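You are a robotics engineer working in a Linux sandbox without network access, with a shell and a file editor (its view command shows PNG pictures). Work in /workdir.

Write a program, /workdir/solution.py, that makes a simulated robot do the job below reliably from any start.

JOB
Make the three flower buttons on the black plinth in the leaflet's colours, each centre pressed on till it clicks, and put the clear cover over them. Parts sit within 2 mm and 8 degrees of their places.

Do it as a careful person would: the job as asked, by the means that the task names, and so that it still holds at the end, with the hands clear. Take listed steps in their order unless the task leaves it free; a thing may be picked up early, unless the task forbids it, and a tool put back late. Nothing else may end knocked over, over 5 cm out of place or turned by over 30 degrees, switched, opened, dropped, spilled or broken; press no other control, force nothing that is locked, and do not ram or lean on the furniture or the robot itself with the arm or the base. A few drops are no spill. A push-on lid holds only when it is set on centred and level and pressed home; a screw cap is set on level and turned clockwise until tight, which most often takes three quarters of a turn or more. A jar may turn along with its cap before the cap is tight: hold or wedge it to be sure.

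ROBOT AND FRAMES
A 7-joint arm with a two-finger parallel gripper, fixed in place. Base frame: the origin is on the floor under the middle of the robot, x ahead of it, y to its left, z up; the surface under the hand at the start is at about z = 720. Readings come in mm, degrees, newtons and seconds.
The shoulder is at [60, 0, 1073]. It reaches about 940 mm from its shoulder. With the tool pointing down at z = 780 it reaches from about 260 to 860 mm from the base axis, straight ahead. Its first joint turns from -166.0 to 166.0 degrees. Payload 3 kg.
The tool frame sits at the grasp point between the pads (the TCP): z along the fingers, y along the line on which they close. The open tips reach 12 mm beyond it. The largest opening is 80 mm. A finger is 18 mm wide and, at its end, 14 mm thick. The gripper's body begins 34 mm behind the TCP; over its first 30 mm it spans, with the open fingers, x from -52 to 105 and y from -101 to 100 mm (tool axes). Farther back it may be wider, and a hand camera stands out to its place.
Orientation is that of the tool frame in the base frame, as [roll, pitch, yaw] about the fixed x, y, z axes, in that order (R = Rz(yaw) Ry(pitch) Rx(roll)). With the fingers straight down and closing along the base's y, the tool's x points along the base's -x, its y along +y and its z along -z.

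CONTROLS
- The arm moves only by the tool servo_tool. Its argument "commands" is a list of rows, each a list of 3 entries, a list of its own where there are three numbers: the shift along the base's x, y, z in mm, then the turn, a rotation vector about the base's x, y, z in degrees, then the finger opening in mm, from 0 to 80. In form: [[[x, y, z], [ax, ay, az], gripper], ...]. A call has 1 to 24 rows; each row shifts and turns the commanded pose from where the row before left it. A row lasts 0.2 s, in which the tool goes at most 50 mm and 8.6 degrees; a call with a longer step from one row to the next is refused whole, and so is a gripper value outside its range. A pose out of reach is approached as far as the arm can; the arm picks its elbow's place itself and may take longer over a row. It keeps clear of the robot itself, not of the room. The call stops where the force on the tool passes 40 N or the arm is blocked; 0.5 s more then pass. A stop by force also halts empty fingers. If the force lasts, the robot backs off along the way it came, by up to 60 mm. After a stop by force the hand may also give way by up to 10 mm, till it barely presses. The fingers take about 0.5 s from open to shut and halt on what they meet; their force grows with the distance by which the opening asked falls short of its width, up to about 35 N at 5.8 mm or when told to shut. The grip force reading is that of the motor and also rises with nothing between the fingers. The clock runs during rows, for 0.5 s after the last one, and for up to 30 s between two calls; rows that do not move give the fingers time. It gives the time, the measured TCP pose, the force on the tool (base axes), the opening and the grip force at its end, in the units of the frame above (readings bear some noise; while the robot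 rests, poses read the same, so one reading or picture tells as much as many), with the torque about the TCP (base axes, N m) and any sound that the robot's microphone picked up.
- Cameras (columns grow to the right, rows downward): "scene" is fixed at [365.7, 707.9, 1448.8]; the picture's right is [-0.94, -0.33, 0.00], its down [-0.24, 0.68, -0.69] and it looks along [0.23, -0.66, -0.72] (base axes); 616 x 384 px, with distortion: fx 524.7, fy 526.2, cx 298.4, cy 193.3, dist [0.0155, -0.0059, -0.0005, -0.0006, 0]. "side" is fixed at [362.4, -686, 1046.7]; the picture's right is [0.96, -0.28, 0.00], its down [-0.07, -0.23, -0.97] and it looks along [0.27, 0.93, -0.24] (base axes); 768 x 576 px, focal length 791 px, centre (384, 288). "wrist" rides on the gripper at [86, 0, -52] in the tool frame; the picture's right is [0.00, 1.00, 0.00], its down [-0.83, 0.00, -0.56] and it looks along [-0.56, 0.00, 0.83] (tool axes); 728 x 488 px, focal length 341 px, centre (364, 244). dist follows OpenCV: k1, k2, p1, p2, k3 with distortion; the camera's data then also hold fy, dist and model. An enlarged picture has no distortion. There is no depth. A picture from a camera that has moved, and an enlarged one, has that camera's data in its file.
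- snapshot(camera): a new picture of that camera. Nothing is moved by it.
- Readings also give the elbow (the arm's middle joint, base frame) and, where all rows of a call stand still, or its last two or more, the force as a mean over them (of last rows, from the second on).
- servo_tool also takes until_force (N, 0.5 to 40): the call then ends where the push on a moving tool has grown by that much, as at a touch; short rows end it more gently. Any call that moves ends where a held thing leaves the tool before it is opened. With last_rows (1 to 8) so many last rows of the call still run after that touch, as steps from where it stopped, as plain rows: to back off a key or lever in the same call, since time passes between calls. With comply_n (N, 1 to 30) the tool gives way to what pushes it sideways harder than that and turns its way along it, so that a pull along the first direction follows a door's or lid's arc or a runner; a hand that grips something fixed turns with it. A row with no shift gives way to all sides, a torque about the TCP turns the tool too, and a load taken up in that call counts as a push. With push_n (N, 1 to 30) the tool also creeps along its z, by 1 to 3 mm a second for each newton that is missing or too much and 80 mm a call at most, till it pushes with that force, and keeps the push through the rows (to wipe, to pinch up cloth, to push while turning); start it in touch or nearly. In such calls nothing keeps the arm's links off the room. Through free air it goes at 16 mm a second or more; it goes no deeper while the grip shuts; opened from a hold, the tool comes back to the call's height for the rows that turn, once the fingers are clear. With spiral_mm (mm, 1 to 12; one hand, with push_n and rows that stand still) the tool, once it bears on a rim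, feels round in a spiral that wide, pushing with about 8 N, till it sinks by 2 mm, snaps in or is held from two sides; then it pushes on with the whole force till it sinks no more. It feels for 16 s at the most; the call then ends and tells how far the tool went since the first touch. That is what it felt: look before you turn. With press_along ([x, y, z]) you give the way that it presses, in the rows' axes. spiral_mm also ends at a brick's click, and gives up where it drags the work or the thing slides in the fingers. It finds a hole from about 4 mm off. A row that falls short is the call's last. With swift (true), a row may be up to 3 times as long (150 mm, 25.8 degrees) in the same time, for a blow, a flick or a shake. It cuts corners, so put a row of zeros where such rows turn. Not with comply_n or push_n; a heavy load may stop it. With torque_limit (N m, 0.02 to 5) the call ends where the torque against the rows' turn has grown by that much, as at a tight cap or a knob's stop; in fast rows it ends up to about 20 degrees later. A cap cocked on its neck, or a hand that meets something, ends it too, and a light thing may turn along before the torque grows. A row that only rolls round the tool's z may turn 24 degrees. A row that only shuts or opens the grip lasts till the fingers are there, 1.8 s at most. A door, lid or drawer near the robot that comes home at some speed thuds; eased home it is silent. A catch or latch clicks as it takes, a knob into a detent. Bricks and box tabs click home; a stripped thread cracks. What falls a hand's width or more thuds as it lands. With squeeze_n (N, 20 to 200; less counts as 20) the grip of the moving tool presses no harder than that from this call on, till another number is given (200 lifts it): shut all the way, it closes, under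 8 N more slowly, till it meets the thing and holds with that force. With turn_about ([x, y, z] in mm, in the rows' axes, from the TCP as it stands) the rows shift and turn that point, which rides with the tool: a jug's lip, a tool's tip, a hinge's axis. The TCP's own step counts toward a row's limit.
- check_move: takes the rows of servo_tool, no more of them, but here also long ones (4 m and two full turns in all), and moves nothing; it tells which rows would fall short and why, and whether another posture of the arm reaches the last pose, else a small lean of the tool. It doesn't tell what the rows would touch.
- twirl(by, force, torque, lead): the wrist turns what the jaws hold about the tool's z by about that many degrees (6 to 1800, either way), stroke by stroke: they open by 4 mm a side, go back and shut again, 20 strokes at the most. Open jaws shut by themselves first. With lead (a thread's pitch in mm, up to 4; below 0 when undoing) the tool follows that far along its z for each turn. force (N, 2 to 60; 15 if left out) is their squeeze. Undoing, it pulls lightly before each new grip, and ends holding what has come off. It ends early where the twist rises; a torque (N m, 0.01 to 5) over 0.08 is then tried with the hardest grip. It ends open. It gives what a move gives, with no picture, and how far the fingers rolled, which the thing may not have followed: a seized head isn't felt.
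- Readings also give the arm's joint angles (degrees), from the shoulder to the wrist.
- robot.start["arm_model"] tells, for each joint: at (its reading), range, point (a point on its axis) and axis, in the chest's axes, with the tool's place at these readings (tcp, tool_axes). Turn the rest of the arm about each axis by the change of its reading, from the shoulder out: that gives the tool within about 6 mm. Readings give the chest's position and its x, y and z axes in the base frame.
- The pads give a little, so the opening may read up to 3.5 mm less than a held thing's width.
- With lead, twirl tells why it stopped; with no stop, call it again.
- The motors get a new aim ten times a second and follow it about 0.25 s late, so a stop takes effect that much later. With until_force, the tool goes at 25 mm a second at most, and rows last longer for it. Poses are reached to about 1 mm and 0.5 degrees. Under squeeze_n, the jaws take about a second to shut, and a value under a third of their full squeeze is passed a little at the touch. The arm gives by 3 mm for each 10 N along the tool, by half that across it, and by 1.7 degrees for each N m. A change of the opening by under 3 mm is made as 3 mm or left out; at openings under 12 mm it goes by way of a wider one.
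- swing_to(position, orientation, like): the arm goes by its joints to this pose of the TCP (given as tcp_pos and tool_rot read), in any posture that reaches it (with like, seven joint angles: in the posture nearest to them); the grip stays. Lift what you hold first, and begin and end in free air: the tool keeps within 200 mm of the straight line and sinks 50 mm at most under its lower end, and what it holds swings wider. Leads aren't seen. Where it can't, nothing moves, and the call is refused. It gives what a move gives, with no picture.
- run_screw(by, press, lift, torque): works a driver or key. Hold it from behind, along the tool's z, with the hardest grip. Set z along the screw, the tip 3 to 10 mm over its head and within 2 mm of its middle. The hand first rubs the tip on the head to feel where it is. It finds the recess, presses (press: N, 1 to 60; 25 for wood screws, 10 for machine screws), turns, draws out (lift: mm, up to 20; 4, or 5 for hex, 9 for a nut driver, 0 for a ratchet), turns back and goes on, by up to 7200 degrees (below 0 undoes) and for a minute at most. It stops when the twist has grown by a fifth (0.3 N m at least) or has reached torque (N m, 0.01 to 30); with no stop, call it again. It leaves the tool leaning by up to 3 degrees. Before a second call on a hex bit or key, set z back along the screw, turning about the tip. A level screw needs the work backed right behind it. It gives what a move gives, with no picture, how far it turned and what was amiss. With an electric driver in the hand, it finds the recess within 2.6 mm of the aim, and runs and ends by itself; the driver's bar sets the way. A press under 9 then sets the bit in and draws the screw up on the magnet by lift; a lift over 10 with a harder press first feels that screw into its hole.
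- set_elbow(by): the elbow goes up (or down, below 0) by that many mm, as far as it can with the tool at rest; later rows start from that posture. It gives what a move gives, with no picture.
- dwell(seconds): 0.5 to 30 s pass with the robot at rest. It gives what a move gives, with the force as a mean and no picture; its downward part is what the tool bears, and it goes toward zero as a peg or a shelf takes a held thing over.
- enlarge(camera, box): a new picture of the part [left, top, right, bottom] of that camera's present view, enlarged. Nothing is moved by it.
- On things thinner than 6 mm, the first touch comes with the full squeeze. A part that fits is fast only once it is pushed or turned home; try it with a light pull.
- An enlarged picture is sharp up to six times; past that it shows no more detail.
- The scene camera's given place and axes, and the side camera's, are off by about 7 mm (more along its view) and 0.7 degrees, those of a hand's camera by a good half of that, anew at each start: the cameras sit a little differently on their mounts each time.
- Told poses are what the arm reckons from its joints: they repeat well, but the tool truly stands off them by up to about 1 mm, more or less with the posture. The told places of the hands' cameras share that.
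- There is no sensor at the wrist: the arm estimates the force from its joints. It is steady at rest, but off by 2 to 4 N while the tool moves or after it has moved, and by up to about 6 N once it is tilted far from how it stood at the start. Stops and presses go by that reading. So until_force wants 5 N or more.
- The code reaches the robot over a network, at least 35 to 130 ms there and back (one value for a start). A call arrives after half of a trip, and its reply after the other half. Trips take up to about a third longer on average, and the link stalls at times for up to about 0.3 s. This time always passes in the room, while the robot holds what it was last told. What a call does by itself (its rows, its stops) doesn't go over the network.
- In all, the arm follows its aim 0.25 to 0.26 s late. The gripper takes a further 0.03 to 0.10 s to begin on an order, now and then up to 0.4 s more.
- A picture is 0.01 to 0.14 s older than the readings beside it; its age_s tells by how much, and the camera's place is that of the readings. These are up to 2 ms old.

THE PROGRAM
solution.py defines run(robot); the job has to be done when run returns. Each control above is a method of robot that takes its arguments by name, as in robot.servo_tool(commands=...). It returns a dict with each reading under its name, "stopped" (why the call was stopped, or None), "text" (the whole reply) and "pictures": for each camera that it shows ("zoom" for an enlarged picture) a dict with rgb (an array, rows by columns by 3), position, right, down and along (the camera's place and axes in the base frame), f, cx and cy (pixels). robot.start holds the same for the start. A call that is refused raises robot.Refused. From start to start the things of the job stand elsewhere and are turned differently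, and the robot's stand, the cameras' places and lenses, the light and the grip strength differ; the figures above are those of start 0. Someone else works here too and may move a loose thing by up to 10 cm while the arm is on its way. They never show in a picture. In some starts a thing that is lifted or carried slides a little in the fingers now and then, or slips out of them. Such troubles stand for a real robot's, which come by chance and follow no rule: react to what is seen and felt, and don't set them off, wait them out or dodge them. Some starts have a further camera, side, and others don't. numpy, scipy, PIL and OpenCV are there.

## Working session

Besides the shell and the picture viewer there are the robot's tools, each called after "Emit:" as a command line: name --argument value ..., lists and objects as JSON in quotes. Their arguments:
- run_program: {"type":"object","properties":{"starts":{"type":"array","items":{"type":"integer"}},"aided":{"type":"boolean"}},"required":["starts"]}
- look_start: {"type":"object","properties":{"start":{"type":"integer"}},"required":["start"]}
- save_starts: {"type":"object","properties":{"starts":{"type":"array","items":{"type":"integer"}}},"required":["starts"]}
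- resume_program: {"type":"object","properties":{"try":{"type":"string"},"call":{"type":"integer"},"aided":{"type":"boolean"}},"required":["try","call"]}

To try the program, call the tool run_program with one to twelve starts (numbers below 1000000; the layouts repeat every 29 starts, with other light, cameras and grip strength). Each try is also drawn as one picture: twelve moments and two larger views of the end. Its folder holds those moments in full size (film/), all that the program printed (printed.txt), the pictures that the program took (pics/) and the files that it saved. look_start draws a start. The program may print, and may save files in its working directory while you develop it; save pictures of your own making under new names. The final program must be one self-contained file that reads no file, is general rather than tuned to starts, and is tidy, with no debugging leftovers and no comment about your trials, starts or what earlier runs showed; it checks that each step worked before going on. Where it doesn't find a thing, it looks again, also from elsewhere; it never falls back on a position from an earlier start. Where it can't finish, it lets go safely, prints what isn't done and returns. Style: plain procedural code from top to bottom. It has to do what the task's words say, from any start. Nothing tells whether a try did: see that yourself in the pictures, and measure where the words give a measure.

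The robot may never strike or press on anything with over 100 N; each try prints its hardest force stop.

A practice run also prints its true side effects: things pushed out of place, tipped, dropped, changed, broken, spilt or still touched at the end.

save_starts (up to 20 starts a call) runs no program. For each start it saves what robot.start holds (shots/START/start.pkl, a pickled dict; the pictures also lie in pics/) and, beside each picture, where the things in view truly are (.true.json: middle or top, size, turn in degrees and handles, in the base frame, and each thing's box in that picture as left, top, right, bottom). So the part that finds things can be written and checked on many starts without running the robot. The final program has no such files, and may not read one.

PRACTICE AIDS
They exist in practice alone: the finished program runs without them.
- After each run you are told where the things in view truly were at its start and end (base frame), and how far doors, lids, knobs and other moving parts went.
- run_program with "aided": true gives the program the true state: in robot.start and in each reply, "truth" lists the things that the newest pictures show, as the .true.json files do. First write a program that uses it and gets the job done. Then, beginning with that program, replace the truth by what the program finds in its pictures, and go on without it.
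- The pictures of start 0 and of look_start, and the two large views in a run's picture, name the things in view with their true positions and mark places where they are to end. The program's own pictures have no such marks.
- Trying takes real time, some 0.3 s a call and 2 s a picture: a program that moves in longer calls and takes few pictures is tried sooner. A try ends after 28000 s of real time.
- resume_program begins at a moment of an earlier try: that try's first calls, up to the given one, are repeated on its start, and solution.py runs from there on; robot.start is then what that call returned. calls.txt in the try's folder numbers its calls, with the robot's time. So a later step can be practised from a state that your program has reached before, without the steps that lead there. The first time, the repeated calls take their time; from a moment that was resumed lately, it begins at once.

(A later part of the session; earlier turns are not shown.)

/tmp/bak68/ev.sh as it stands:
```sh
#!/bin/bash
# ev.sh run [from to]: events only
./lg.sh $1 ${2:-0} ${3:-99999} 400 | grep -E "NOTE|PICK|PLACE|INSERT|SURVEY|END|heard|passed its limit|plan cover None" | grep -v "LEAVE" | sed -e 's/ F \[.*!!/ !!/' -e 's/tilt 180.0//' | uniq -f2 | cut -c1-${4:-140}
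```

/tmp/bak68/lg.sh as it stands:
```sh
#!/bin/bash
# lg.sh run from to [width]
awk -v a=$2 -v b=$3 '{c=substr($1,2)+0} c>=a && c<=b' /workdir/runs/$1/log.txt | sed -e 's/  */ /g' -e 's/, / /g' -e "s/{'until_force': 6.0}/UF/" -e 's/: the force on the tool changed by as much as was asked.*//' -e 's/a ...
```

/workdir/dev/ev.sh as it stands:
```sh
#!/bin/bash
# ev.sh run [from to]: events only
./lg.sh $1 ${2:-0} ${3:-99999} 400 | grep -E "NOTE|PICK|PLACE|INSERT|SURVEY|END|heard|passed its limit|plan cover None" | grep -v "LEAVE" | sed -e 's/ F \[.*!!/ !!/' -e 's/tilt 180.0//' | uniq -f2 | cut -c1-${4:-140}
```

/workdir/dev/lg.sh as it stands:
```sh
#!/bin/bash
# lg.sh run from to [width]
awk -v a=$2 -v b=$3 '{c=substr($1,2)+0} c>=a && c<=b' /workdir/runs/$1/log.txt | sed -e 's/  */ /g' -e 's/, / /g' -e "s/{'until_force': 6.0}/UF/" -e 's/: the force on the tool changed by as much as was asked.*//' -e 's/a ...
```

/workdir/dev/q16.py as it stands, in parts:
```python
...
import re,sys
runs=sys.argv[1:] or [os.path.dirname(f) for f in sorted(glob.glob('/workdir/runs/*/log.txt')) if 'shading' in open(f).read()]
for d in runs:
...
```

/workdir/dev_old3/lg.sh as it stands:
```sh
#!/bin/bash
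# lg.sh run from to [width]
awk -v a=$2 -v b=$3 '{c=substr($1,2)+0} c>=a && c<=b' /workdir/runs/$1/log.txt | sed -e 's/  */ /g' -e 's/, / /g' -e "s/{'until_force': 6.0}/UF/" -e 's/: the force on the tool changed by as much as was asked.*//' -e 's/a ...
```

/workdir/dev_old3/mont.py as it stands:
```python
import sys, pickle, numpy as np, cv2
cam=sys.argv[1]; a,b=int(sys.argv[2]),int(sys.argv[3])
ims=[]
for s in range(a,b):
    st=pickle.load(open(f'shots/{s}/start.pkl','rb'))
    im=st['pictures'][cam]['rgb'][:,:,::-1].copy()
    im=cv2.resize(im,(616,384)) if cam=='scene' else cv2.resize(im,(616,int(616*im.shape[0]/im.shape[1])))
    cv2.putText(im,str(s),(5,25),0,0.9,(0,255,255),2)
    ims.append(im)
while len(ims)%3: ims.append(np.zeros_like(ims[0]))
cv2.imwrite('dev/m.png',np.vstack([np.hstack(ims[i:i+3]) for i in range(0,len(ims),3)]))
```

```bash
cd /workdir/dev; ./ev.sh 076_start177 170 99999 150 | grep -v SURVEY | head -12; echo; ./ev.sh 076_start184 130 99999 150 | grep -v SURVEY | head -40; ./lg.sh 076_start184 700 99999 150 | tail -12
```

```text
[171 242s] NOTE THROW small 1 [ 0. -34. 0.] [([699.0 157.0 751.0] -25.0 0)]
[178 252s] PICK small yellow [ 0.22 -0.85 8.83] yaw 162.0 
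[189 268s] NOTE ASIDE small [564.76 108.83 724.17] yaw 18.0 tilt 0.0
[189 268s] PLACE small yellow 1 False
[204 305s] NOTE SEARCH+ large [618.45 106.61 722.35] yaw 49.2 tilt 179.9 TRUE [([618.0 106.0 721.0] -166.0 180)]
[204 305s] NOTE APART 1
[232 390s] NOTE SEARCH- back [618.45 106.61 722.35] yaw 49.2 tilt 179.9 TRUE [([615.0 107.0 729.0] -119.0 142)]
[303 564s] NOTE INSP-back
[330 641s] NOTE SEARCH- back [608. 523. 729.] yaw 0.0 tilt 0.0 TRUE [([699.0 157.0 751.0] -25.0 0)]
[370 759s] NOTE SEARCH- back [624.99 19.68 720. ] yaw 0.0 tilt 0.0 TRUE [([697.0 47.0 751.0] -99.0 0)]
[398 845s] NOTE SEARCH- back [624.99 199.68 720. ] yaw 0.0 tilt 0.0 TRUE [([699.0 157.0 751.0] -25.0 0)]
[426 930s] NOTE SEARCH- back [804.99 19.68 720. ] yaw 0.0 tilt 0.0 TRUE [([697.0 47.0 751.0] -99.0 0)]

[134 197s] PICK large green [-0.23 1.15 8.1 ] yaw -162.0 
[144 208s] INSERT large True off [-0.3 0.57 1.25] F [-0.6 -1.3 0.6]
[147 212s] PLACE large green 2 True
[154 227s] NOTE THROW small 0 [ 0. 34. 0.] [([633.0 115.0 751.0] 148.0 0)]
[160 236s] PICK small white [-0.12 -0.85 8.94] yaw 162.0 
[171 253s] NOTE ASIDE small [474.1 116.56 724.06] yaw 18.0 tilt 0.0
[171 253s] PLACE small white 0 False
[186 289s] NOTE SEARCH+ large [710.27 162.05 721.85] yaw 48.3 tilt 179.9 TRUE [([710.0 161.0 721.0] -94.0 180)]
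[186 289s] NOTE APART 0
[214 375s] NOTE SEARCH- back [710.27 162.05 721.85] yaw 48.3 tilt 179.9 TRUE [([714.0 160.0 729.0] 154.0 142)]
[230 420s] NOTE INSP-back
[257 496s] NOTE SEARCH- back [473. 117. 729.] yaw 0.0 tilt 0.0 TRUE [([633.0 115.0 751.0] 148.0 0)]
[274 545s] NOTE INSP-back
[301 623s] NOTE SEARCH- back [473. 117. 729.] yaw 0.0 tilt 0.0 TRUE [([633.0 115.0 751.0] 148.0 0)]
[317 668s] NOTE INSP-back
[344 746s] NOTE SEARCH- back [473. 117. 729.] yaw 0.0 tilt 0.0 TRUE [([633.0 115.0 751.0] 148.0 0)]
[359 792s] NOTE INSP-back
[387 875s] NOTE SEARCH- back [473. 117. 729.] yaw 0.0 tilt 0.0 TRUE [([633.0 115.0 751.0] 148.0 0)]
[403 917s] NOTE INSP-back
[430 993s] NOTE SEARCH- back [604. 33. 729.] yaw 0.0 tilt 0.0 TRUE [([628.0 60.0 751.0] 4.0 0)]
[469 1107s] NOTE SEARCH- back [483.98 77.41 720. ] yaw 0.0 tilt 0.0 TRUE [([628.0 60.0 751.0] 4.0 0)]
[497 1192s] NOTE SEARCH- back [483.98 257.41 720. ] yaw 0.0 tilt 0.0 TRUE [([633.0 115.0 751.0] 148.0 0)]
[525 1280s] NOTE SEARCH- back [663.98 77.41 720. ] yaw 0.0 tilt 0.0 TRUE [([628.0 60.0 751.0] 4.0 0)]
[553 1367s] NOTE SEARCH- back [663.98 257.41 720. ] yaw 0.0 tilt 0.0 TRUE [([714.0 160.0 729.0] 154.0 142)]
[581 1454s] NOTE SEARCH- back [833.98 167.41 720. ] yaw 0.0 tilt 0.0 TRUE [([714.0 160.0 729.0] 154.0 142)]
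[609 1540s] NOTE SEARCH- back [773.15 334.54 720. ] yaw 0.0 tilt 0.0 TRUE [([714.0 160.0 729.0] 154.0 142)]
[637 1628s] NOTE SEARCH- back [619.13 423.46 720. ] yaw 0.0 tilt 0.0 TRUE [([714.0 160.0 729.0] 154.0 142)]
[665 1712s] NOTE SEARCH- back [443.98 392.58 720. ] yaw 0.0 tilt 0.0 TRUE [([633.0 115.0 751.0] 148.0 0)]
[695 1799s] NOTE SEARCH- back [329.66 256.34 720. ] yaw 0.0 tilt 0.0 TRUE [([633.0 115.0 751.0] 148.0 0)]
[722 1840s] NOTE SEARCH- back [329.66 78.49 720. ] yaw 0.0 tilt 0.0 TRUE [([628.0 60.0 751.0] 4.0 0)]
[726 1847s] END done 4 cpu 533
[717 1838s] s2 g80 [236.7 173.7 808.6] [-180.0 0.1 -40.6] F [0.7 -1.2 0.3] o 79.5 J [-23 -26 94 174 81 26 -148] !! stops so far: 1
[719 1839s] s13 g80 [236.7 173.7 808.6] [-180.0 0.1 -40.6] F [0.6 -1.0 0.1] o 79.5 J [-23 -26 94 174 81 26 -148] !! out of reach approached as far as 
[721 1840s] s7 g80 [236.7 173.7 808.6] [-180.0 0.1 -40.6] F [0.5 -1.1 0.2] o 79.5 J [-23 -26 94 174 81 26 -148] !! out of reach approached as far as t
[722 1840s] looks_right back 0.26 [251.6 120.91 753.78] yaw 58.6 tilt 90.1 | tool [45. 29.13 54.63] yaw -99.2 tilt 89.9 pic 718
[722 1840s] looks_right back 0.24 [250.91 120.51 753.78] yaw 57.4 tilt 89.5 | tool [44.74 29.89 54.63] yaw -98.0 tilt 90.5 pic 720
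[722 1840s] looks_right back 0.25 [250.91 120.56 753.78] yaw 57.7 tilt 89.7 | tool [44.71 29.84 54.63] yaw -98.3 tilt 90.3 pic 722
[722 1840s] NOTE SEARCH- back [329.66 78.49 720. ] yaw 0.0 tilt 0.0 TRUE [([628.0 60.0 751.0] 4.0 0)]
[723 1845s] s24 g80 [236.7 173.7 808.6] [-180.0 0.1 -40.6] F [0.6 -1.1 0.1] o 79.5 J [-23 -26 94 174 81 26 -148] !! out of reach approached as far as 
[724 1846s] s7 g80 [236.7 173.7 808.6] [-180.0 0.1 -40.6] F [0.6 -1.0 0.2] o 79.5 J [-23 -26 94 174 81 26 -148] !! out of reach approached as far as t
[725 1846s] s18 g80 [236.7 173.7 808.6] [-180.0 0.1 -40.6] F [0.9 -1.2 0.1] o 79.5 J [-23 -26 94 174 81 26 -148] !! out of reach approached as far as 
[726 1847s] s14 g80 [236.7 173.7 808.6] [-180.0 0.1 -40.6] F [0.6 -1.2 0.2] o 79.5 J [-23 -26 94 174 81 26 -148] !! out of reach approached as far as 
[726 1847s] END done 4 cpu 533
```

```bash
cd /workdir/dev; sed -n '/^def sample/,$p' p2_vision.py | head -330
```

```text
def sample(image, pixels):
    """The image at these pixels, which may have any shape."""
    flat = pixels.reshape(-1, 2).astype(np.float32)
    padded = np.resize(flat, (-(-len(flat) // 1024), 1024, 2))
    values = cv2.remap(image, padded, None, cv2.INTER_LINEAR, borderMode=cv2.BORDER_REPLICATE)
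    return values.reshape(-1, *image.shape[2:])[:len(flat)].reshape(pixels.shape[:-1] + image.shape[2:])


def finger_boxes(opening):
    """Boxes (low corner, high corner) in the tool frame that the fingers fill."""
    inner = opening / 2
    one = [((-9, inner, -8), (9, inner + 14.5, TIP)), ((-10, inner + 9, -18), (10, inner + 21, -8)),
           ((-11, inner + 12, -34), (11, inner + 27, -18))]
    other = [((low[0], -high[1], low[2]), (high[0], -low[1], high[2])) for low, high in one]
    return np.array(one + other, float)


def screens(view, with_load):
    """The boxes in the tool frame that hide the room: the fingers and, if asked for, a load other than the clear cover."""
    load = view["load"]
    opaque = with_load and 0.0 < abs(load).max(initial=0.0) < 60.0
    return list(finger_boxes(view["opening"])) + ([(load.min(0), load.max(0))] if opaque else [])


def in_picture(view, points):
    pixels = project(view, points)
    return (pixels > 3).all(-1) & (pixels < np.subtract(view["rgb"].shape[1::-1], 4)).all(-1)


def in_sight(view, points, with_load=True):
    """Which points lie in the picture and are not behind a finger or the load."""
    seen = in_picture(view, points)
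    into_tool = inverse(view["tool"])
    eye = apply(into_tool, view["pose"][:3, 3])
    rays = apply(into_tool, points) - eye + 1e-9
    for low, high in screens(view, with_load):
        a, b = (low - 0.3 - eye) / rays, (high + 0.3 - eye) / rays
        enter, leave = np.minimum(a, b).max(-1), np.maximum(a, b).min(-1)
        seen &= ~((enter < leave) & (enter < 1.0))
    return seen


def tones(view, kind):
    """Log brightness and two colour shares, weighted for the edges of this kind of thing."""
    if "tones" not in view:
        rgb = cv2.GaussianBlur(view["rgb"].astype(np.float32), (0, 0), 0.8) + 10.0
        total = rgb.sum(2)
        view["tones"] = np.dstack([np.log(total), (rgb[..., 0] - rgb[..., 1]) / total,
                                   (rgb[..., 1] - rgb[..., 2]) / total])
    weights = (0.35, 4.0, 4.0) if kind in PETALS else (1.0, 1.5, 1.5)
    return view["tones"] * np.float32(weights)


def edge_field(image, blur, faint):
    """Per pixel the doubled angle of the edge's normal as a vector, near 1 long where the edge is clear."""
    smooth = cv2.GaussianBlur(image, (0, 0), blur)
    gx, gy = (cv2.Sobel(smooth, cv2.CV_32F, a, 1 - a, scale=blur / 8).reshape(*image.shape[:2], -1) for a in (1, 0))
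    xx, yy, xy = (gx * gx).sum(2), (gy * gy).sum(2), (gx * gy).sum(2)
    return np.dstack([xx - yy, 2 * xy]) / (xx + yy + faint ** 2)[..., None]


def doubled(normals):
    return np.stack([normals[..., 0] ** 2 - normals[..., 1] ** 2, 2 * normals[..., 0] * normals[..., 1]], -1)


# ---------------------------------------------------------------- outlines of the things
# Each gives, in the thing's frame and for an eye in that frame, rows of:
# a point on an edge, the edge's direction, and +1, -1 or 0 where its left is brighter, darker or either.

def circle(radius, z, count, sign=0.0):
    angles = np.arange(count) * 360.0 / count
    return np.c_[radius * direction(angles) + [0, 0, z], direction(angles + 90), np.full(count, sign)]


def line(start, end, spacing, sign=0.0, trim=0.0):
    start, end = np.array(start, float), np.array(end, float)
    length = np.linalg.norm(end - start)
    count = max(int(round((length - 2 * trim) / spacing)), 1)
    along = trim + (np.arange(count) + 0.5) / count * (length - 2 * trim)
    way = unit(end - start)
    return np.c_[start + along[:, None] * way, np.tile(way, (count, 1)), np.full(count, sign)]


def rectangle(half_x, half_y, z, spacing, trim=3.0):
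    corners = [(half_x, -half_y, z), (half_x, half_y, z), (-half_x, half_y, z), (-half_x, -half_y, z)]
    return np.vstack([line(corners[i], corners[(i + 1) % 4], spacing, trim=trim) for i in range(4)])


def behind_cylinder(points, eye, radius, low, high):
    """Which points an upright cylinder about the z axis hides from the eye."""
    rays = eye - points
    heights = np.linspace(low, high, 8)[:, None]
    part = (heights - points[:, 2]) / np.where(abs(rays[:, 2]) < 1e-6, 1e-6, rays[:, 2])
    crossing = points[:, :2] + part[..., None] * rays[:, :2]
    return ((part > 0) & (np.linalg.norm(crossing, axis=-1) < radius)).any(0)


def post_outline(eye, bare_from):
    side = POST_RADIUS * direction(bearing(eye) + 90.0)
    edges = [circle(POST_RADIUS - 1.0, POST_HEIGHT, 20, 1.0)]
    if np.hypot(*eye[:2]) > 0.4 * abs(eye[2]):
        edges += [line(s * side + [0, 0, bare_from + 0.5], s * side + [0, 0, POST_HEIGHT - 1.8], 0.8) for s in (1, -1)]
    return np.vstack(edges)


def revolved(profile):
    return np.vstack([circle(radius, z, 48)[:, :3] for radius, z in profile])


def back_aslant(eye):
    """Seen from the side or from below: the disc, the stub that points toward the eye and what shows of the other."""
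    near, far = (POST_PROFILE, SHANK_PROFILE) if eye[2] > -1.0 else (SHANK_PROFILE, POST_PROFILE)
    (radius, root), end = near[0], near[-1][1]
    disc = np.vstack([silhouette(revolved(DISC_PROFILE), eye, 72), circle(*DISC_PROFILE[0 if eye[2] > -1.0 else -1], 60)])
    stub, other = np.vstack([silhouette(revolved(near), eye, 40), circle(*near[-1], 20)]), silhouette(revolved(far), eye, 40)
    hidden = behind_cylinder(other[:, :3], eye, DISC_RADIUS + 0.5, -3.0, 0.0) | (abs(other[:, 2] + 1.5) < 1.7)
    disc = disc[~behind_cylinder(disc[:, :3], eye, radius + 0.5, root, end)]
    return np.vstack([disc, stub[abs(stub[:, 2] - root) > 0.2], other[~hidden]])


def back_outline(eye):
    if unit(eye)[2] < 0.55:
        return back_aslant(eye)
    upper, lower = circle(DISC_RADIUS, 0.0, 72), circle(DISC_RADIUS, -2.0, 72)
    facing = unit(upper[:, :3]) @ unit(eye)
    upper[facing < 0.15, 6] = 1.0
    upper = upper[~behind_cylinder(upper[:, :3], eye, POST_RADIUS + 0.7, 0.5, POST_HEIGHT)]
    return np.vstack([upper, lower[facing > 0.35], post_outline(eye, 0.0)])


def ring_outline(eye, kind):
    offset, radius = PETALS[kind]
    rounding = 1.4
    petals = np.repeat(np.arange(5) * 72.0, 17)
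    angles = petals + np.tile(np.linspace(-72, 72, 17), 5)
    spine = offset * direction(petals) + (radius - rounding) * direction(angles)
    along = direction(angles + 90)
    outward = unit(np.cross(along, eye - spine)) * np.sign(eye[2])
    return np.c_[spine + rounding * outward, along, np.zeros(len(spine))]


def silhouette(surface, eye, count, sign=0.0):
    """The outline of the convex body that these points span."""
    ahead = unit(surface.mean(0) - eye)
    right = unit(np.cross(ahead, [0.3, 0.2, 1.0]))
    rays = surface - eye
    flat = 100 * np.c_[rays @ right, rays @ np.cross(ahead, right)] / (rays @ ahead)[:, None]
    order = cv2.convexHull(flat.astype(np.float32), clockwise=True, returnPoints=False)[:, 0]
    corners = surface[np.r_[order, order[0]]]
    run = np.r_[0, np.cumsum(np.linalg.norm(np.diff(corners, axis=0), axis=1))]
    steps = np.linspace(0, run[-1], count, endpoint=False)
    points, before, after = (np.column_stack([np.interp((steps + by) % run[-1], run, axis) for axis in corners.T]) for by in (0, -0.7, 0.7))
    return np.c_[points, unit(after - before), np.full(count, sign)]


def bare_centre_outline(eye):
    return silhouette(revolved(CENTRE_PROFILE), eye, 64)


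def centre_outline(eye):
    """The silhouette with the underside's edges, or with the shoulder where the bright dome meets the wall that mirrors the table."""
    if unit(eye)[2] < -0.2:
        return np.vstack([bare_centre_outline(eye), circle(CENTRE_PROFILE[0][0], 0.0, 40), circle(SOCKET_RADIUS, 0.0, 30)])
    shoulder = circle(6.85, 7.3, 60, 1.0)
    return np.vstack([bare_centre_outline(eye), shoulder[(shoulder[:, :2] @ unit(eye[:2]) > -2.0) & (unit(eye)[2] > 0.4)]])


def seats_outline(eye):
    """On each seat the hole or the widest part, a ring as it was last seen to be turned."""
    edges = []
    for seat, x in enumerate(SEATS):
        kind = "large" if seat in state["turns"] else next((kind for kind in ("large", "back") if (kind, seat) in state["built"]), None)
        pose = shift(x, 0, SEATED.get(kind, 0.0)) @ turn(z=state["turns"].get(seat, 0.0))
        own = outline(kind, apply(inverse(pose), eye)) if kind else circle(HOLE_RADIUS, 0.0, 36, -1.0)
        edges.append(np.c_[apply(pose, own[:, :3]), own[:, 3:6] @ pose[:3, :3].T, own[:, 6]])
    return np.vstack(edges)


def plinth_outline(eye):
    """The seats, and the step's upper edges where no part hides them."""
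    step = rectangle(STEP[0], STEP[1], 0.0, 3.0)
    for seat, x in enumerate(SEATS):
        if ("large", seat) in state["built"]:
            step = step[~behind_cylinder(step[:, :3] - [x, 0, 0], eye - [x, 0, 0], 21.0, 3.0, 10.0)]
    return np.vstack([step, seats_outline(eye)])


def cover_outline(eye):
    """The rounded box, which is lighter than what lies behind it, and the inner edge of its rim."""
    half_x, half_y, height = COVER
    rings = [(ROUNDING * np.cos(angle), ROUNDING * (np.sin(angle) - 1.0)) for angle in np.linspace(0, np.pi / 2, 5)] + [(ROUNDING, -height)]
    corner = np.vstack([radius * direction(np.linspace(0, 90, 5)) + [half_x - ROUNDING, half_y - ROUNDING, z] for radius, z in rings])
    surface = np.vstack([corner * [x, y, 1] for x in (1, -1) for y in (1, -1)])
    return np.vstack([silhouette(surface, eye, 200, 1.0), rectangle(half_x - WALL, half_y - WALL, -height, 5.0)])


def fingers_outline(eye):
    """Edges of the fully open fingers, in the tool frame."""
    one = np.vstack([line(start, end, 0.8, trim=1.0) for start, end in FINGER_EDGES])
    return np.vstack([one, one * [1, -1, 1, 1, -1, 1, 1]])


def outline(kind, eye):
    if kind in PETALS:
        return ring_outline(eye, kind)
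    if kind == "post":
        return post_outline(eye, 6.0)
    return {"back": back_outline, "centre": centre_outline, "plinth": plinth_outline, "seats": seats_outline,
            "cover": cover_outline, "bare centre": bare_centre_outline, "fingers": fingers_outline}[kind](eye)


def visible_outline(view, kind, pose):
    """Points of the thing's outline that the view shows: own frame, pixels, pixel normals and signs."""
    edges = outline(kind, apply(inverse(pose), view["pose"][:3, 3]))
    points = apply(pose, edges[:, :3])
    edges = edges[in_picture(view, points) if kind == "fingers" else in_sight(view, points, kind in ("plinth", "seats"))]
    pixels = project(view, apply(pose, edges[:, :3]))
    along = unit(project(view, apply(pose, edges[:, :3] + 0.1 * edges[:, 3:6])) - pixels)
    return edges[:, :3], pixels, np.c_[along[:, 1], -along[:, 0]], edges[:, 6]


# ---------------------------------------------------------------- fitting outlines to pictures

# How far a fit may move a thing: when it stands square on the table, when its height and tilt are about known,
# when its tilt is, when neither is, and when the fit only makes up for the error of one view.
SQUARE = (3.0, 3.0, 0.4, 0.02, 0.02, 10.0)
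RESTING = (3.0, 3.0, 0.4, 0.3, 0.3, 10.0)
LEVEL = (3.0, 3.0, 3.0, 0.3, 0.3, 10.0)
LEANING = (4.0, 4.0, 4.0, 12.0, 12.0, 12.0)
ONE_VIEW = (1.0, 1.0, 0.1, 1.0, 1.0, 1.0)


def edges_of(image, kind, blur, scale):
    """The edge field of a picture with so many pixels to the mm. For the shiny centres only sharp edges count, not shadows."""
    if kind == "centre":
        image = 2.4 * (image - cv2.GaussianBlur(image, (0, 0), max(0.3 * scale, 1.5)))
    return edge_field(image, blur, 0.005 if kind == "cover" else 0.012)


def field_of(view, kind, point, blur):
    scale = pixels_per_mm(view, point)
    blur = round(max(blur * scale, 1.0) * 2) / 2
    if (kind, blur) not in view:
        view[kind, blur] = edges_of(tones(view, kind), kind, blur, scale)
    return view[kind, blur]


def socket_sign(view, pose):
    """For a centre with its underside to the camera: 1 if a sharp step lies within a smooth ring, else -1. Otherwise 0."""
    if unit(view["pose"][:3, 3] - pose[:3, 3]) @ pose[:3, 2] > -0.7 or pixels_per_mm(view, pose[:3, 3]) < 4.0:
        return 0.0
    rings = apply(pose, [circle(SOCKET_RADIUS + beyond, 0.0, 36)[:, :3] for beyond in (-0.5, 0.5, 1.5, 2.5)])
    steps = abs(np.diff(sample(tones(view, "centre"), project(view, rings))[..., 0], axis=0)).mean(1)
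    return 1.0 if steps[0] > 2.0 * (steps[1] + steps[2] + 0.02) else -1.0


def rim_shading(views, kind, pose):
    """How much more the brightness of a ring's upper face bends near the petals' rims than farther in; None if no view shows it."""
    offset, radius = PETALS[kind]
    petals, profiles = np.repeat(np.arange(5) * 72.0, 3), []
    arcs = direction((petals + np.tile([-40.0, 0.0, 40.0], 5))[:, None] + np.linspace(-14.0, 14.0, 15))
    face = offset * direction(petals)[:, None, None] + (radius - np.arange(1.0, 5.0, 0.2))[:, None, None] * arcs[:, None] + [0, 0, 1.5]
    for view in views:
        points = apply(fit([view], kind, pose, ONE_VIEW, (0.8, 0.5, 0.4)), face)
        if unit(view["pose"][:3, 3] - pose[:3, 3]) @ pose[:3, 2] > 0.6:
            pixels = project(view, points)
            burnt_out = np.median(sample(np.float32(view["rgb"].min(2)), pixels), axis=(1, 2)) > 251.0
            profiles.extend(sample(tones(view, "plain")[..., 0], pixels).mean(2)[in_sight(view, points[:, 0, 7]) & ~burnt_out])
    if not profiles:
        return None
    light = gaussian_filter1d(profiles, 0.8, axis=1, mode="nearest")
    bends = np.percentile(abs(light[:, :-6] - 2 * light[:, 3:-3] + light[:, 6:]), 75, axis=0)
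    return float(bends[2] - bends[11:].mean())


def agreement(views, kind, pose):
    """From 0 to about 1: how well the pictures' edges run along the thing's outline."""
    votes, count = 0.0, 0
    for view in views:
        _, pixels, normals, signs = visible_outline(view, kind, pose)
        if len(pixels):
            vote = (sample(field_of(view, kind, pose[:3, 3], 0.15), pixels) * doubled(normals)).sum(1)
            if kind == "cover":
                right, left = sample(tones(view, kind), pixels + np.array([-3.0, 3.0])[:, None, None] * normals)[..., 0]
                vote *= signs * (left - right) >= 0.0
            votes, count = votes + vote.sum() + 0.25 * len(vote) * (kind == "centre" and socket_sign(view, pose)), count + len(vote)
    return float(votes / max(count, 20))


def best_shift(views, kind, pose, span, step):
    """The level shift within the span (one for both x and y, or one each) at which the outline meets most edges: (score, pose)."""
    offsets = [np.arange(-(reach // step), reach // step + 1) * step for reach in np.broadcast_to(span, 2)]
    grid = np.stack(np.meshgrid(*offsets, [0.0]), -1).reshape(-1, 3)
    total, count = np.zeros(len(grid)), 0
    for view in views:
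        points, _, normals, _ = visible_outline(view, kind, pose)
        if len(points):
            pixels = project(view, apply(pose, points)[None] + grid[:, None])
            total += (sample(field_of(view, kind, pose[:3, 3], 0.7 * step), pixels) * doubled(normals)).sum((1, 2))
            count += len(points)
    best = int(np.argmax(total))
    return total[best] / max(count, 20), shift(*grid[best]) @ pose


def find_edges(view, kind, pose, reach):
    """The picture's edges within reach of the outline: own points, found pixels, normals, px per mm, weights."""
    points, pixels, normals, signs = visible_outline(view, kind, pose)
    scale = pixels_per_mm(view, pose[:3, 3])
    if not len(points):
        return points, pixels, normals, scale, signs
    reach = max(reach * scale, 2.5)
    across = np.linspace(-1.25, 1.25, 51) * reach
    along = np.linspace(-1, 1, 5) * max(0.3 * scale, 1.0)
    spots = (pixels[:, None, None] + across[None, :, None, None] * normals[:, None, None]
             + along[None, None, :, None] * (normals[:, ::-1] * [1, -1])[:, None, None])
    spacing = across[1] - across[0]
    blur = max(1.0, 0.08 * scale, 0.08 * reach) / spacing
    slope = gaussian_filter1d(sample(tones(view, kind), spots).mean(2), blur, axis=1, order=1, mode="nearest") * blur
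    strength = np.linalg.norm(slope, axis=2) * (signs[:, None] * slope[..., 0] >= 0)
    peaks = np.zeros_like(strength)
    peaks[:, 1:-1] = strength[:, 1:-1] * (strength[:, 1:-1] >= np.maximum(strength[:, :-2], strength[:, 2:]))
    index = np.clip(np.argmax(peaks * np.exp(-(across / reach) ** 2), 1), 1, len(across) - 2)
    before, peak, after = (strength[np.arange(len(index)), index + k] for k in (-1, 0, 1))
    fine = np.clip(0.5 * (after - before) / np.maximum(2 * peak - before - after, 1e-9), -0.5, 0.5)
    weights = peak ** 2 / (peak ** 2 + 0.012 ** 2) * (index > 1)
    return points, pixels + normals * (across[index] + fine * spacing)[:, None], normals, scale, weights


def edge_misses(view, pose, edges):
    points, pixels, normals, scale, _ = edges
```

```bash
cd /workdir/dev; ./lg.sh 076_start177 204 232 190 | grep -v " s[0-9]" | head -30; ./lg.sh 076_start184 186 214 190 | grep -v " s[0-9]" | head -30; cat mont.py; python3 mont.py 076_start177 196 232 380
```

```text
[204 305s] shading -0.0003455076366662979
[204 305s] NOTE SEARCH+ large [618.45 106.61 722.35] yaw 49.2 tilt 179.9 TRUE [([618.0 106.0 721.0] -166.0 180)]
[204 305s] NOTE APART 1
[218 350s] looks_right back 0.76 [613.18 107.43 731.76] yaw 1.2 tilt 25.9 | tool [21.06 0.58 75.92] yaw 128.8 tilt 153.9 pic 214
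[218 350s] looks_right back 0.63 [612.82 107.73 731.76] yaw 1.2 tilt 25.9 | tool [19.16 1.47 76.65] yaw -131.4 tilt 154.1 pic 216
[218 350s] looks_right back 0.38 [612.45 106.8 731.77] yaw 1.2 tilt 26.0 | tool [17.39 -0.53 74.82] yaw -31.0 tilt 153.9 pic 218
[225 370s] looks_right back 0.27 [627.44 101.6 759.92] yaw 152.5 tilt 107.3 | tool [19.1 1.3 76.37] yaw -23.6 tilt 72.9 pic 221
[225 370s] looks_right back 0.39 [625.96 99.79 759.92] yaw 152.6 tilt 107.3 | tool [19.43 -1.25 76.86] yaw 76.5 tilt 73.0 pic 223
[225 370s] looks_right back 0.25 [626.17 100.43 759.92] yaw 152.2 tilt 107.0 | tool [21.1 0.08 75.44] yaw 177.1 tilt 73.0 pic 225
[232 390s] looks_right back 0.41 [670.55 116.28 730.2 ] yaw 154.6 tilt 108.5 | tool [24.63 -4.99 74.87] yaw -24.5 tilt 71.8 pic 228
[232 390s] looks_right back 0.44 [670.05 117.01 730.2 ] yaw 153.3 tilt 107.2 | tool [24.11 4.92 76.98] yaw 75.9 tilt 72.7 pic 230
[232 390s] looks_right back 0.09 [670.7 117.01 730.2 ] yaw 154.5 tilt 108.5 | tool [15.06 2.24 76.5 ] yaw 175.5 tilt 71.7 pic 232
[232 390s] NOTE SEARCH- back [618.45 106.61 722.35] yaw 49.2 tilt 179.9 TRUE [([615.0 107.0 729.0] -119.0 142)]
[186 289s] shading -0.000760197639465332
[186 289s] NOTE SEARCH+ large [710.27 162.05 721.85] yaw 48.3 tilt 179.9 TRUE [([710.0 161.0 721.0] -94.0 180)]
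[186 289s] NOTE APART 0
[200 335s] looks_right back 0.44 [716.09 157.92 732.83] yaw 2.0 tilt 37.2 | tool [21.47 -0.17 75.04] yaw 130.2 tilt 142.6 pic 196
[200 335s] looks_right back 0.60 [714.77 158.37 732.83] yaw 2.4 tilt 37.8 | tool [19.76 -0.38 76.67] yaw -129.7 tilt 142.2 pic 198
[200 335s] looks_right back 0.79 [714.97 157.41 732.83] yaw 2.3 tilt 37.9 | tool [18.37 -0.6 77.06] yaw -30.1 tilt 141.6 pic 200
[207 355s] looks_right back 0.04 [749.41 233.9 762.03] yaw 10.3 tilt 71.6 | tool [30.4 -7.63 63.45] yaw 126.8 tilt 108.4 pic 203
[207 355s] looks_right back 0.44 [750.86 234.84 762.03] yaw 9.3 tilt 69.6 | tool [22.61 10.46 65.58] yaw -132.4 tilt 110.5 pic 205
[207 355s] looks_right back 0.51 [750.95 233.9 762.03] yaw 9.8 tilt 71.3 | tool [ 9.19 1.03 64.25] yaw -32.9 tilt 108.9 pic 207
[214 375s] looks_right back 0.02 [694.86 137.17 776.44] yaw 3.6 tilt 62.0 | tool [18.8 -7.83 66.47] yaw 127.6 tilt 118.2 pic 210
[214 375s] looks_right back 0.34 [695.61 137.56 776.43] yaw 3.6 tilt 62.1 | tool [25.19 0.04 67.96] yaw -132.3 tilt 118.3 pic 212
[214 375s] looks_right back 0.42 [695.74 138.2 776.44] yaw 3.5 tilt 62.0 | tool [17.3 4.55 66.42] yaw -32.1 tilt 118.3 pic 214
[214 375s] NOTE SEARCH- back [710.27 162.05 721.85] yaw 48.3 tilt 179.9 TRUE [([714.0 160.0 729.0] 154.0 142)]
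import sys,glob,cv2,numpy as np,os
run,a,b=sys.argv[1],int(sys.argv[2]),int(sys.argv[3]); w=int(sys.argv[4]) if len(sys.argv)>4 else 320
fs=[f for f in sorted(glob.glob(f'/workdir/runs/{run}/pics/*.png')) if a<=int(os.path.basename(f)[:3])<=b]
h=w*2//3; ims=[]
for f in fs:
    im=cv2.resize(cv2.imread(f),(w,h),interpolation=cv2.INTER_AREA); cv2.putText(im,os.path.basename(f)[:3],(3,14),0,0.5,(0,255,255),1); ims.append(im)
n=1600//w
while len(ims)%n: ims.append(np.zeros((h,w,3),np.uint8))
cv2.imwrite('/workdir/dev/mont.png',np.vstack([np.hstack(ims[i:i+n]) for i in range(0,len(ims),n)]))
```

View /workdir/dev/mont.png

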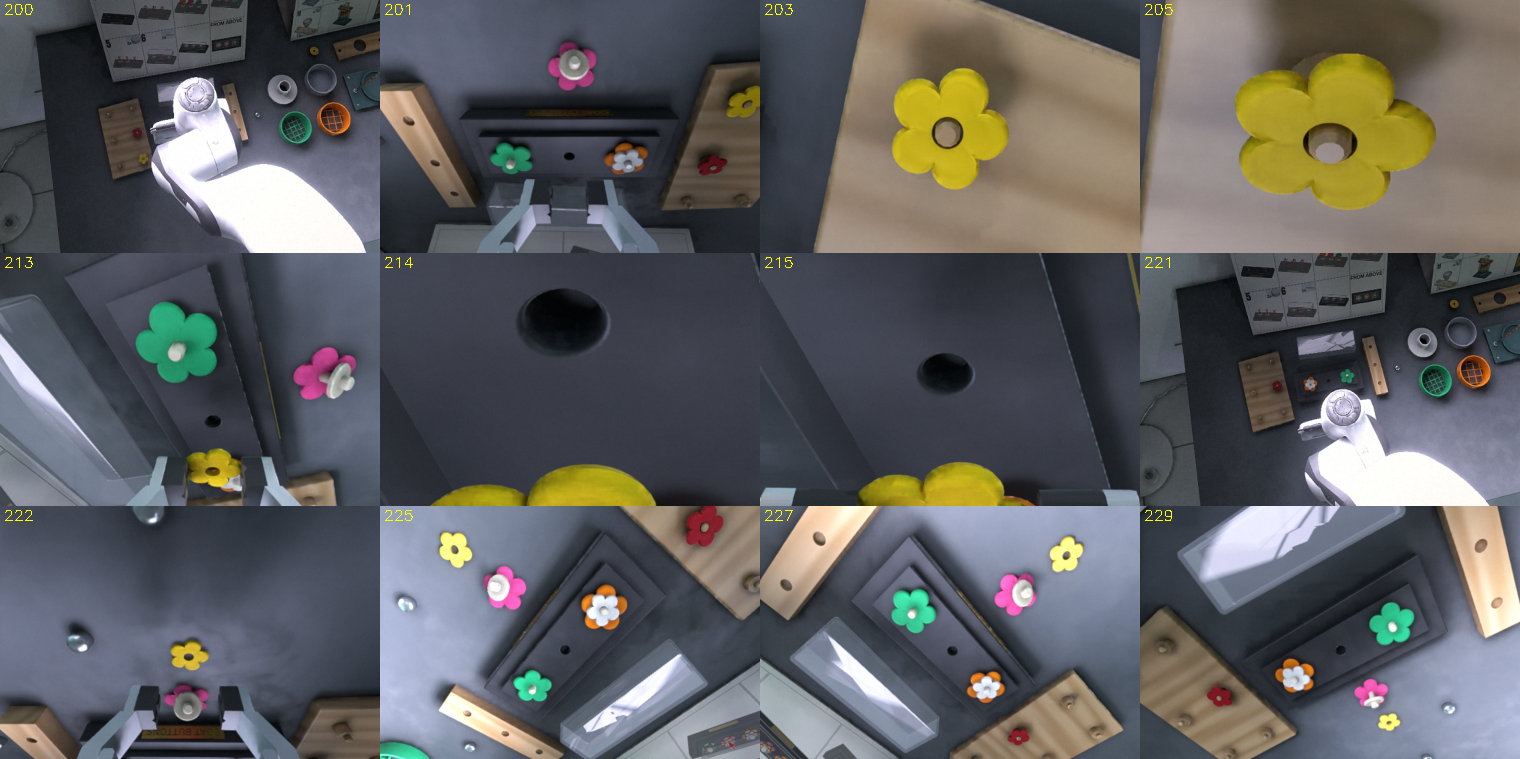

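```bash
cd /workdir/dev; cat ev1.py; cat off.py | head -40; grep -H "SEARCH+ back" ../runs/0[3-7]*/log.txt | sed -e 's/  */ /g' -e 's#../runs/##' -e 's#/log.txt##' | cut -c1-150 | tail -50; grep -n "PROFILE =\|TIPPED" p1_geom.py
```

```text
# reload a run's views offline
exec(open('/workdir/dev/off.py').read())
def run_views(d):
    L=pickle.load(open(d+'/log.pkl','rb')); files=sorted(glob.glob(d+'/pics/*.png')); files=[f for f in files if 'zoom' in f or 'wrist' in f]
    by={}
    for f in files:
        j=json.load(open(f[:-4]+'.json')); by.setdefault(tuple(np.round(j['position'],1))+(round(j['f']),round(j['cx'])),f)
    for k in ("mount","leaflet","camera","middle","plinth","table tint"):
        if L.get(k) is not None: state[k]=L[k]
    def get(n):
        v=dict(L['views'][n]); f=by[tuple(np.round(v['told'][:3,3],1))+(round(v['f']),round(v['middle'][0]+.5))]
        v['rgb']=cv2.imread(f)[:,:,::-1].copy(); v['file']=f; v['n']=n
        state['built']=v['built'] if 'built' in v else [(k,s) for k,c,s in STEPS[:v['done']]]
        return v
    return L,get
# offline helpers: load the program's functions and saved pictures
import sys, json, glob, os, pickle, time, cv2, numpy as np
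for _f in sorted(glob.glob('/workdir/dev/p[0-9]_*.py')): exec(compile(open(_f).read(),_f,'exec'))
np.set_printoptions(precision=2,suppress=True,linewidth=170)
NOM=np.eye(4); NOM[:3,:3]=Rotation.from_matrix(np.array([[0,1,0],[-.827,0,-.562],[-.562,0,.827]]).T).as_matrix(); NOM[:3,3]=[86.5,0,-52.5]
state.update(mount=np.eye(4),built=[],load=NO_LOAD,turns={})
def loadv(f,opening=80):
    d=json.load(open(f[:-4]+'.json')); d['rgb']=cv2.imread(f)[:,:,::-1].copy()
    state['tool']=told_pose(d)@inverse(NOM); state['opening']=opening
    v=hand_view(d); v['file']=f; return v
def draw(view,kind,pose,im=None,col=(0,255,0)):
    im=view['rgb'].copy() if im is None else im
    for u in visible_outline(view,kind,pose)[1]: cv2.circle(im,tuple(np.round(u*16).astype(int).tolist()),20,col,-1,cv2.LINE_AA,4)
    return im
def sheet(ims,out,cols=3,w=480,labels=None):
    t=[]
    for i,im in enumerate(ims):
        im=cv2.resize(im,(w,int(w*im.shape[0]/im.shape[1])),interpolation=cv2.INTER_AREA)
        if labels: cv2.putText(im,str(labels[i]),(3,14),0,0.45,(255,255,0),1)
        t.append(im)
    h=max(i.shape[0] for i in t); t=[np.vstack([i,np.zeros((h-i.shape[0],w,3),np.uint8)]) for i in t]
    while len(t)%cols: t.append(np.zeros_like(t[0]))
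    cv2.imwrite(out,np.vstack([np.hstack(t[i:i+cols]) for i in range(0,len(t),cols)])[:,:,::-1])
def show(p): return '%s yaw %.1f tilt %.1f'%(p[:3,3],bearing(p[:3,0]),tilt_of(p))
def on_plinth(kind, seat): return shift(SEATS[seat], 0.0, SEATED[kind]) @ turn(z=36.0 if kind == "small" else 0.0)
034_start51:[122 282s] NOTE SEARCH+ back [552.75 212.79 730.13] yaw 17.6 tilt 131.1 TRUE [([554.0, 212.0, 728.0], -152.0, 130)]
034_start51:[154 348s] NOTE SEARCH+ back [527.56 157.64 730.41] yaw -7.2 tilt 37.5 TRUE [([529.0, 159.0, 730.0], 56.0, 38)]
034_start51:[200 436s] NOTE SEARCH+ back [ 620.83 -119.82 730.43] yaw -46.1 tilt 130.9 TRUE [([622.0, -119.0, 728.0], -38.0, 131)]
034_start51:[233 508s] NOTE SEARCH+ back [561.93 104.75 730.81] yaw -9.6 tilt 37.9 TRUE [([562.0, 105.0, 730.0], -84.0, 38)]
034_start51:[276 594s] NOTE SEARCH+ back [797.49 -44.16 730.68] yaw -162.4 tilt 131.1 TRUE [([799.0, -44.0, 728.0], -104.0, 131)]
034_start51:[303 662s] NOTE SEARCH+ back [586.05 105.32 730.05] yaw 58.7 tilt 130.7 TRUE [([588.0, 105.0, 728.0], -179.0, 130)]
034_start51:[332 721s] NOTE SEARCH+ back [480.27 100.43 730.49] yaw -88.3 tilt 130.8 TRUE [([482.0, 101.0, 728.0], 70.0, 131)]
034_start51:[363 796s] NOTE SEARCH+ back [517.26 106.24 730.26] yaw 1.3 tilt 37.8 TRUE [([518.0, 106.0, 730.0], 152.0, 38)]
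034_start55:[70 141s] NOTE SEARCH+ back [663.51 45.55 751.75] yaw 0.3 tilt 0.0 TRUE [([664.0, 45.0, 751.0], -98.0, 0)]
034_start55:[97 208s] NOTE SEARCH+ back [804.65 -4.21 730.61] yaw -1.6 tilt 130.9 TRUE [([806.0, -6.0, 728.0], -3.0, 131)]
034_start55:[126 275s] NOTE SEARCH+ back [546.83 238.55 730.08] yaw 1.2 tilt 0.1 TRUE [([548.0, 238.0, 730.0], -136.0, 0)]
034_start57:[46 109s] NOTE SEARCH+ back [547.94 139.7 756.72] yaw 6.1 tilt 0.1 TRUE [([548.0, 141.0, 757.0], -27.0, 0)]
034_start57:[95 203s] NOTE SEARCH+ back [577.6 69.51 757.33] yaw 3.8 tilt 0.1 TRUE [([578.0, 70.0, 757.0], -172.0, 0)]
035_start44:[69 139s] NOTE SEARCH+ back [793.47 15.33 730.23] yaw 5.3 tilt 37.6 TRUE [([793.0, 15.0, 730.0], -163.0, 38)]
035_start57:[49 117s] NOTE SEARCH+ back [547.48 145.46 756.23] yaw 4.1 tilt 0.1 TRUE [([548.0, 147.0, 757.0], -23.0, 0)]
035_start57:[92 209s] NOTE SEARCH+ back [571.75 79.95 756.79] yaw 8.0 tilt 0.1 TRUE [([572.0, 81.0, 757.0], -173.0, 0)]
036_start58:[42 103s] NOTE SEARCH+ back [489.62 161.48 750.89] yaw -3.0 tilt 0.1 TRUE [([489.0, 162.0, 751.0], 116.0, 0)]
038_start79:[61 122s] NOTE SEARCH+ back [691.3 -56.95 729.15] yaw 61.1 tilt 130.8 TRUE [([692.0, -57.0, 728.0], -110.0, 131)]
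038_start79:[92 193s] NOTE SEARCH+ back [455.77 78.98 730.26] yaw -6.4 tilt 37.6 TRUE [([457.0, 79.0, 730.0], -105.0, 38)]
038_start79:[115 252s] NOTE SEARCH+ back [451.37 78.51 729.63] yaw -4.9 tilt 0.2 TRUE [([452.0, 78.0, 730.0], -119.0, 0)]
045_start74:[69 141s] NOTE SEARCH+ back [675.74 63.57 754.28] yaw -4.3 tilt 0.0 TRUE [([675.0, 64.0, 757.0], -30.0, 0)]
045_start74:[110 226s] NOTE SEARCH+ back [703.51 -93.23 745.03] yaw -166.7 tilt 131.2 TRUE [([702.0, -93.0, 746.0], -74.0, 131)]
045_start74:[143 305s] NOTE SEARCH+ back [ 536.4 -144.1 727.22] yaw -2.6 tilt 38.2 TRUE [([535.0, -143.0, 730.0], 1.0, 38)]
049_start98:[45 107s] NOTE SEARCH+ back [ 466.55 -120.82 751.5 ] yaw -0.8 tilt 0.0 TRUE [([468.0, -121.0, 751.0], 78.0, 0)]
067_start147:[62 127s] NOTE SEARCH+ back [760.68 123.55 750.02] yaw 3.7 tilt 0.2 TRUE [([760.0, 123.0, 751.0], 146.0, 0)]
067_start147:[87 194s] NOTE SEARCH+ back [815.36 106.57 756.2 ] yaw 4.9 tilt 0.2 TRUE [([815.0, 106.0, 757.0], 128.0, 0)]
067_start147:[112 255s] NOTE SEARCH+ back [815.37 120.65 750.25] yaw -4.8 tilt 0.1 TRUE [([815.0, 121.0, 751.0], 121.0, 0)]
067_start148:[62 129s] NOTE SEARCH+ back [591.81 29.67 728.32] yaw -4.3 tilt 0.4 TRUE [([591.0, 30.0, 730.0], -79.0, 0)]
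073_start171:[354 617s] NOTE SEARCH+ back [720.39 32.84 755.89] yaw -3.8 tilt 0.1 TRUE [([720.0, 33.0, 757.0], 30.0, 0)]
073_start172:[42 100s] NOTE SEARCH+ back [ 549.97 -108.67 730.24] yaw 4.6 tilt 37.7 TRUE [([551.0, -109.0, 730.0], -64.0, 38)]
073_start172:[180 311s] NOTE SEARCH+ back [664.93 49.92 730.05] yaw -1.6 tilt 38.0 TRUE [([665.0, 50.0, 730.0], 102.0, 38)]
073_start172:[201 368s] NOTE SEARCH+ back [664.96 49.76 730.03] yaw -1.5 tilt 38.0 TRUE [([665.0, 50.0, 730.0], 102.0, 38)]
073_start172:[219 425s] NOTE SEARCH+ back [685.99 86.48 729.81] yaw -1.0 tilt 38.1 TRUE [([687.0, 87.0, 730.0], 102.0, 38)]
073_start173:[65 133s] NOTE SEARCH+ back [694.11 150.75 729.64] yaw -6.0 tilt 37.8 TRUE [([693.0, 150.0, 730.0], -144.0, 38)]
073_start173:[310 511s] NOTE SEARCH+ back [548.87 119.48 755.49] yaw 6.5 tilt 0.1 TRUE [([548.0, 120.0, 757.0], -173.0, 0)]
073_start176:[269 425s] NOTE SEARCH+ back [827.11 119.67 755.94] yaw 11.2 tilt 0.1 TRUE [([827.0, 120.0, 757.0], 126.0, 0)]
074_start171:[273 468s] NOTE SEARCH+ back [718.77 36.59 756.09] yaw -3.7 tilt 0.2 TRUE [([719.0, 36.0, 757.0], 1.0, 0)]
074_start174:[251 422s] NOTE SEARCH+ back [543.68 144.81 755.99] yaw 3.6 tilt 0.0 TRUE [([544.0, 145.0, 757.0], -148.0, 0)]
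074_start175:[493 986s] NOTE SEARCH+ back [448.17 239.9 729.46] yaw 4.3 tilt 0.1 TRUE [([447.0, 240.0, 730.0], 4.0, 0)]
074_start177:[329 645s] NOTE SEARCH+ back [616.03 107.44 732.99] yaw -1.7 tilt 38.1 TRUE [([618.0, 108.0, 729.0], -109.0, 142)]
074_start177:[413 800s] NOTE SEARCH+ back [616.6 106.42 730.87] yaw -166.8 tilt 144.1 TRUE [([618.0, 107.0, 729.0], -109.0, 142)]
074_start177:[444 873s] NOTE SEARCH+ back [578.43 206.59 730.05] yaw -169.7 tilt 131.2 TRUE [([580.0, 207.0, 728.0], -115.0, 131)]
074_start177:[481 950s] NOTE SEARCH+ back [552.05 210.87 730.25] yaw 1.2 tilt 37.5 TRUE [([552.0, 212.0, 730.0], -41.0, 38)]
074_start178:[571 1101s] NOTE SEARCH+ back [580.5 37.45 729.83] yaw -5.0 tilt 0.2 TRUE [([581.0, 37.0, 730.0], 114.0, 0)]
074_start179:[289 530s] NOTE SEARCH+ back [706.35 0.3 757.16] yaw 0.7 tilt 0.1 TRUE [([707.0, 0.0, 757.0], -3.0, 0)]
075_start181:[288 456s] NOTE SEARCH+ back [613.67 257.08 755.69] yaw -8.7 tilt 0.2 TRUE [([613.0, 257.0, 757.0], 169.0, 0)]
075_start182:[525 915s] NOTE SEARCH+ back [795.93 172.48 731.25] yaw 24.4 tilt 179.2 TRUE [([795.0, 172.0, 730.0], -42.0, 180)]
075_start182:[557 981s] NOTE SEARCH+ back [533.49 96.75 729.04] yaw 44.7 tilt 131.5 TRUE [([532.0, 97.0, 728.0], -100.0, 131)]
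075_start182:[589 1052s] NOTE SEARCH+ back [528.34 87.94 729.11] yaw 6.3 tilt 37.5 TRUE [([527.0, 88.0, 730.0], 34.0, 38)]
075_start183:[379 634s] NOTE SEARCH+ back [511.79 124.39 755.48] yaw -1.9 tilt 0.0 TRUE [([512.0, 125.0, 757.0], -12.0, 0)]
33:DISC_PROFILE, SHANK_PROFILE = ((12.0, 0.0), (12.0, -2.0), (11.0, -3.0)), ((4.8, -3.0), (4.8, -7.5), (3.3, -9.0))
34:POST_PROFILE = ((3.5, 0.0), (3.5, 9.3), (2.5, 11.0))
35:TIPPED = 38.0
40:CENTRE_PROFILE = ((7.5, 0.0), (7.5, 6.0), (7.3, 7.24), (6.74, 8.35), (5.85, 9.24), (4.74, 9.8), (3.5, 10.0))
```

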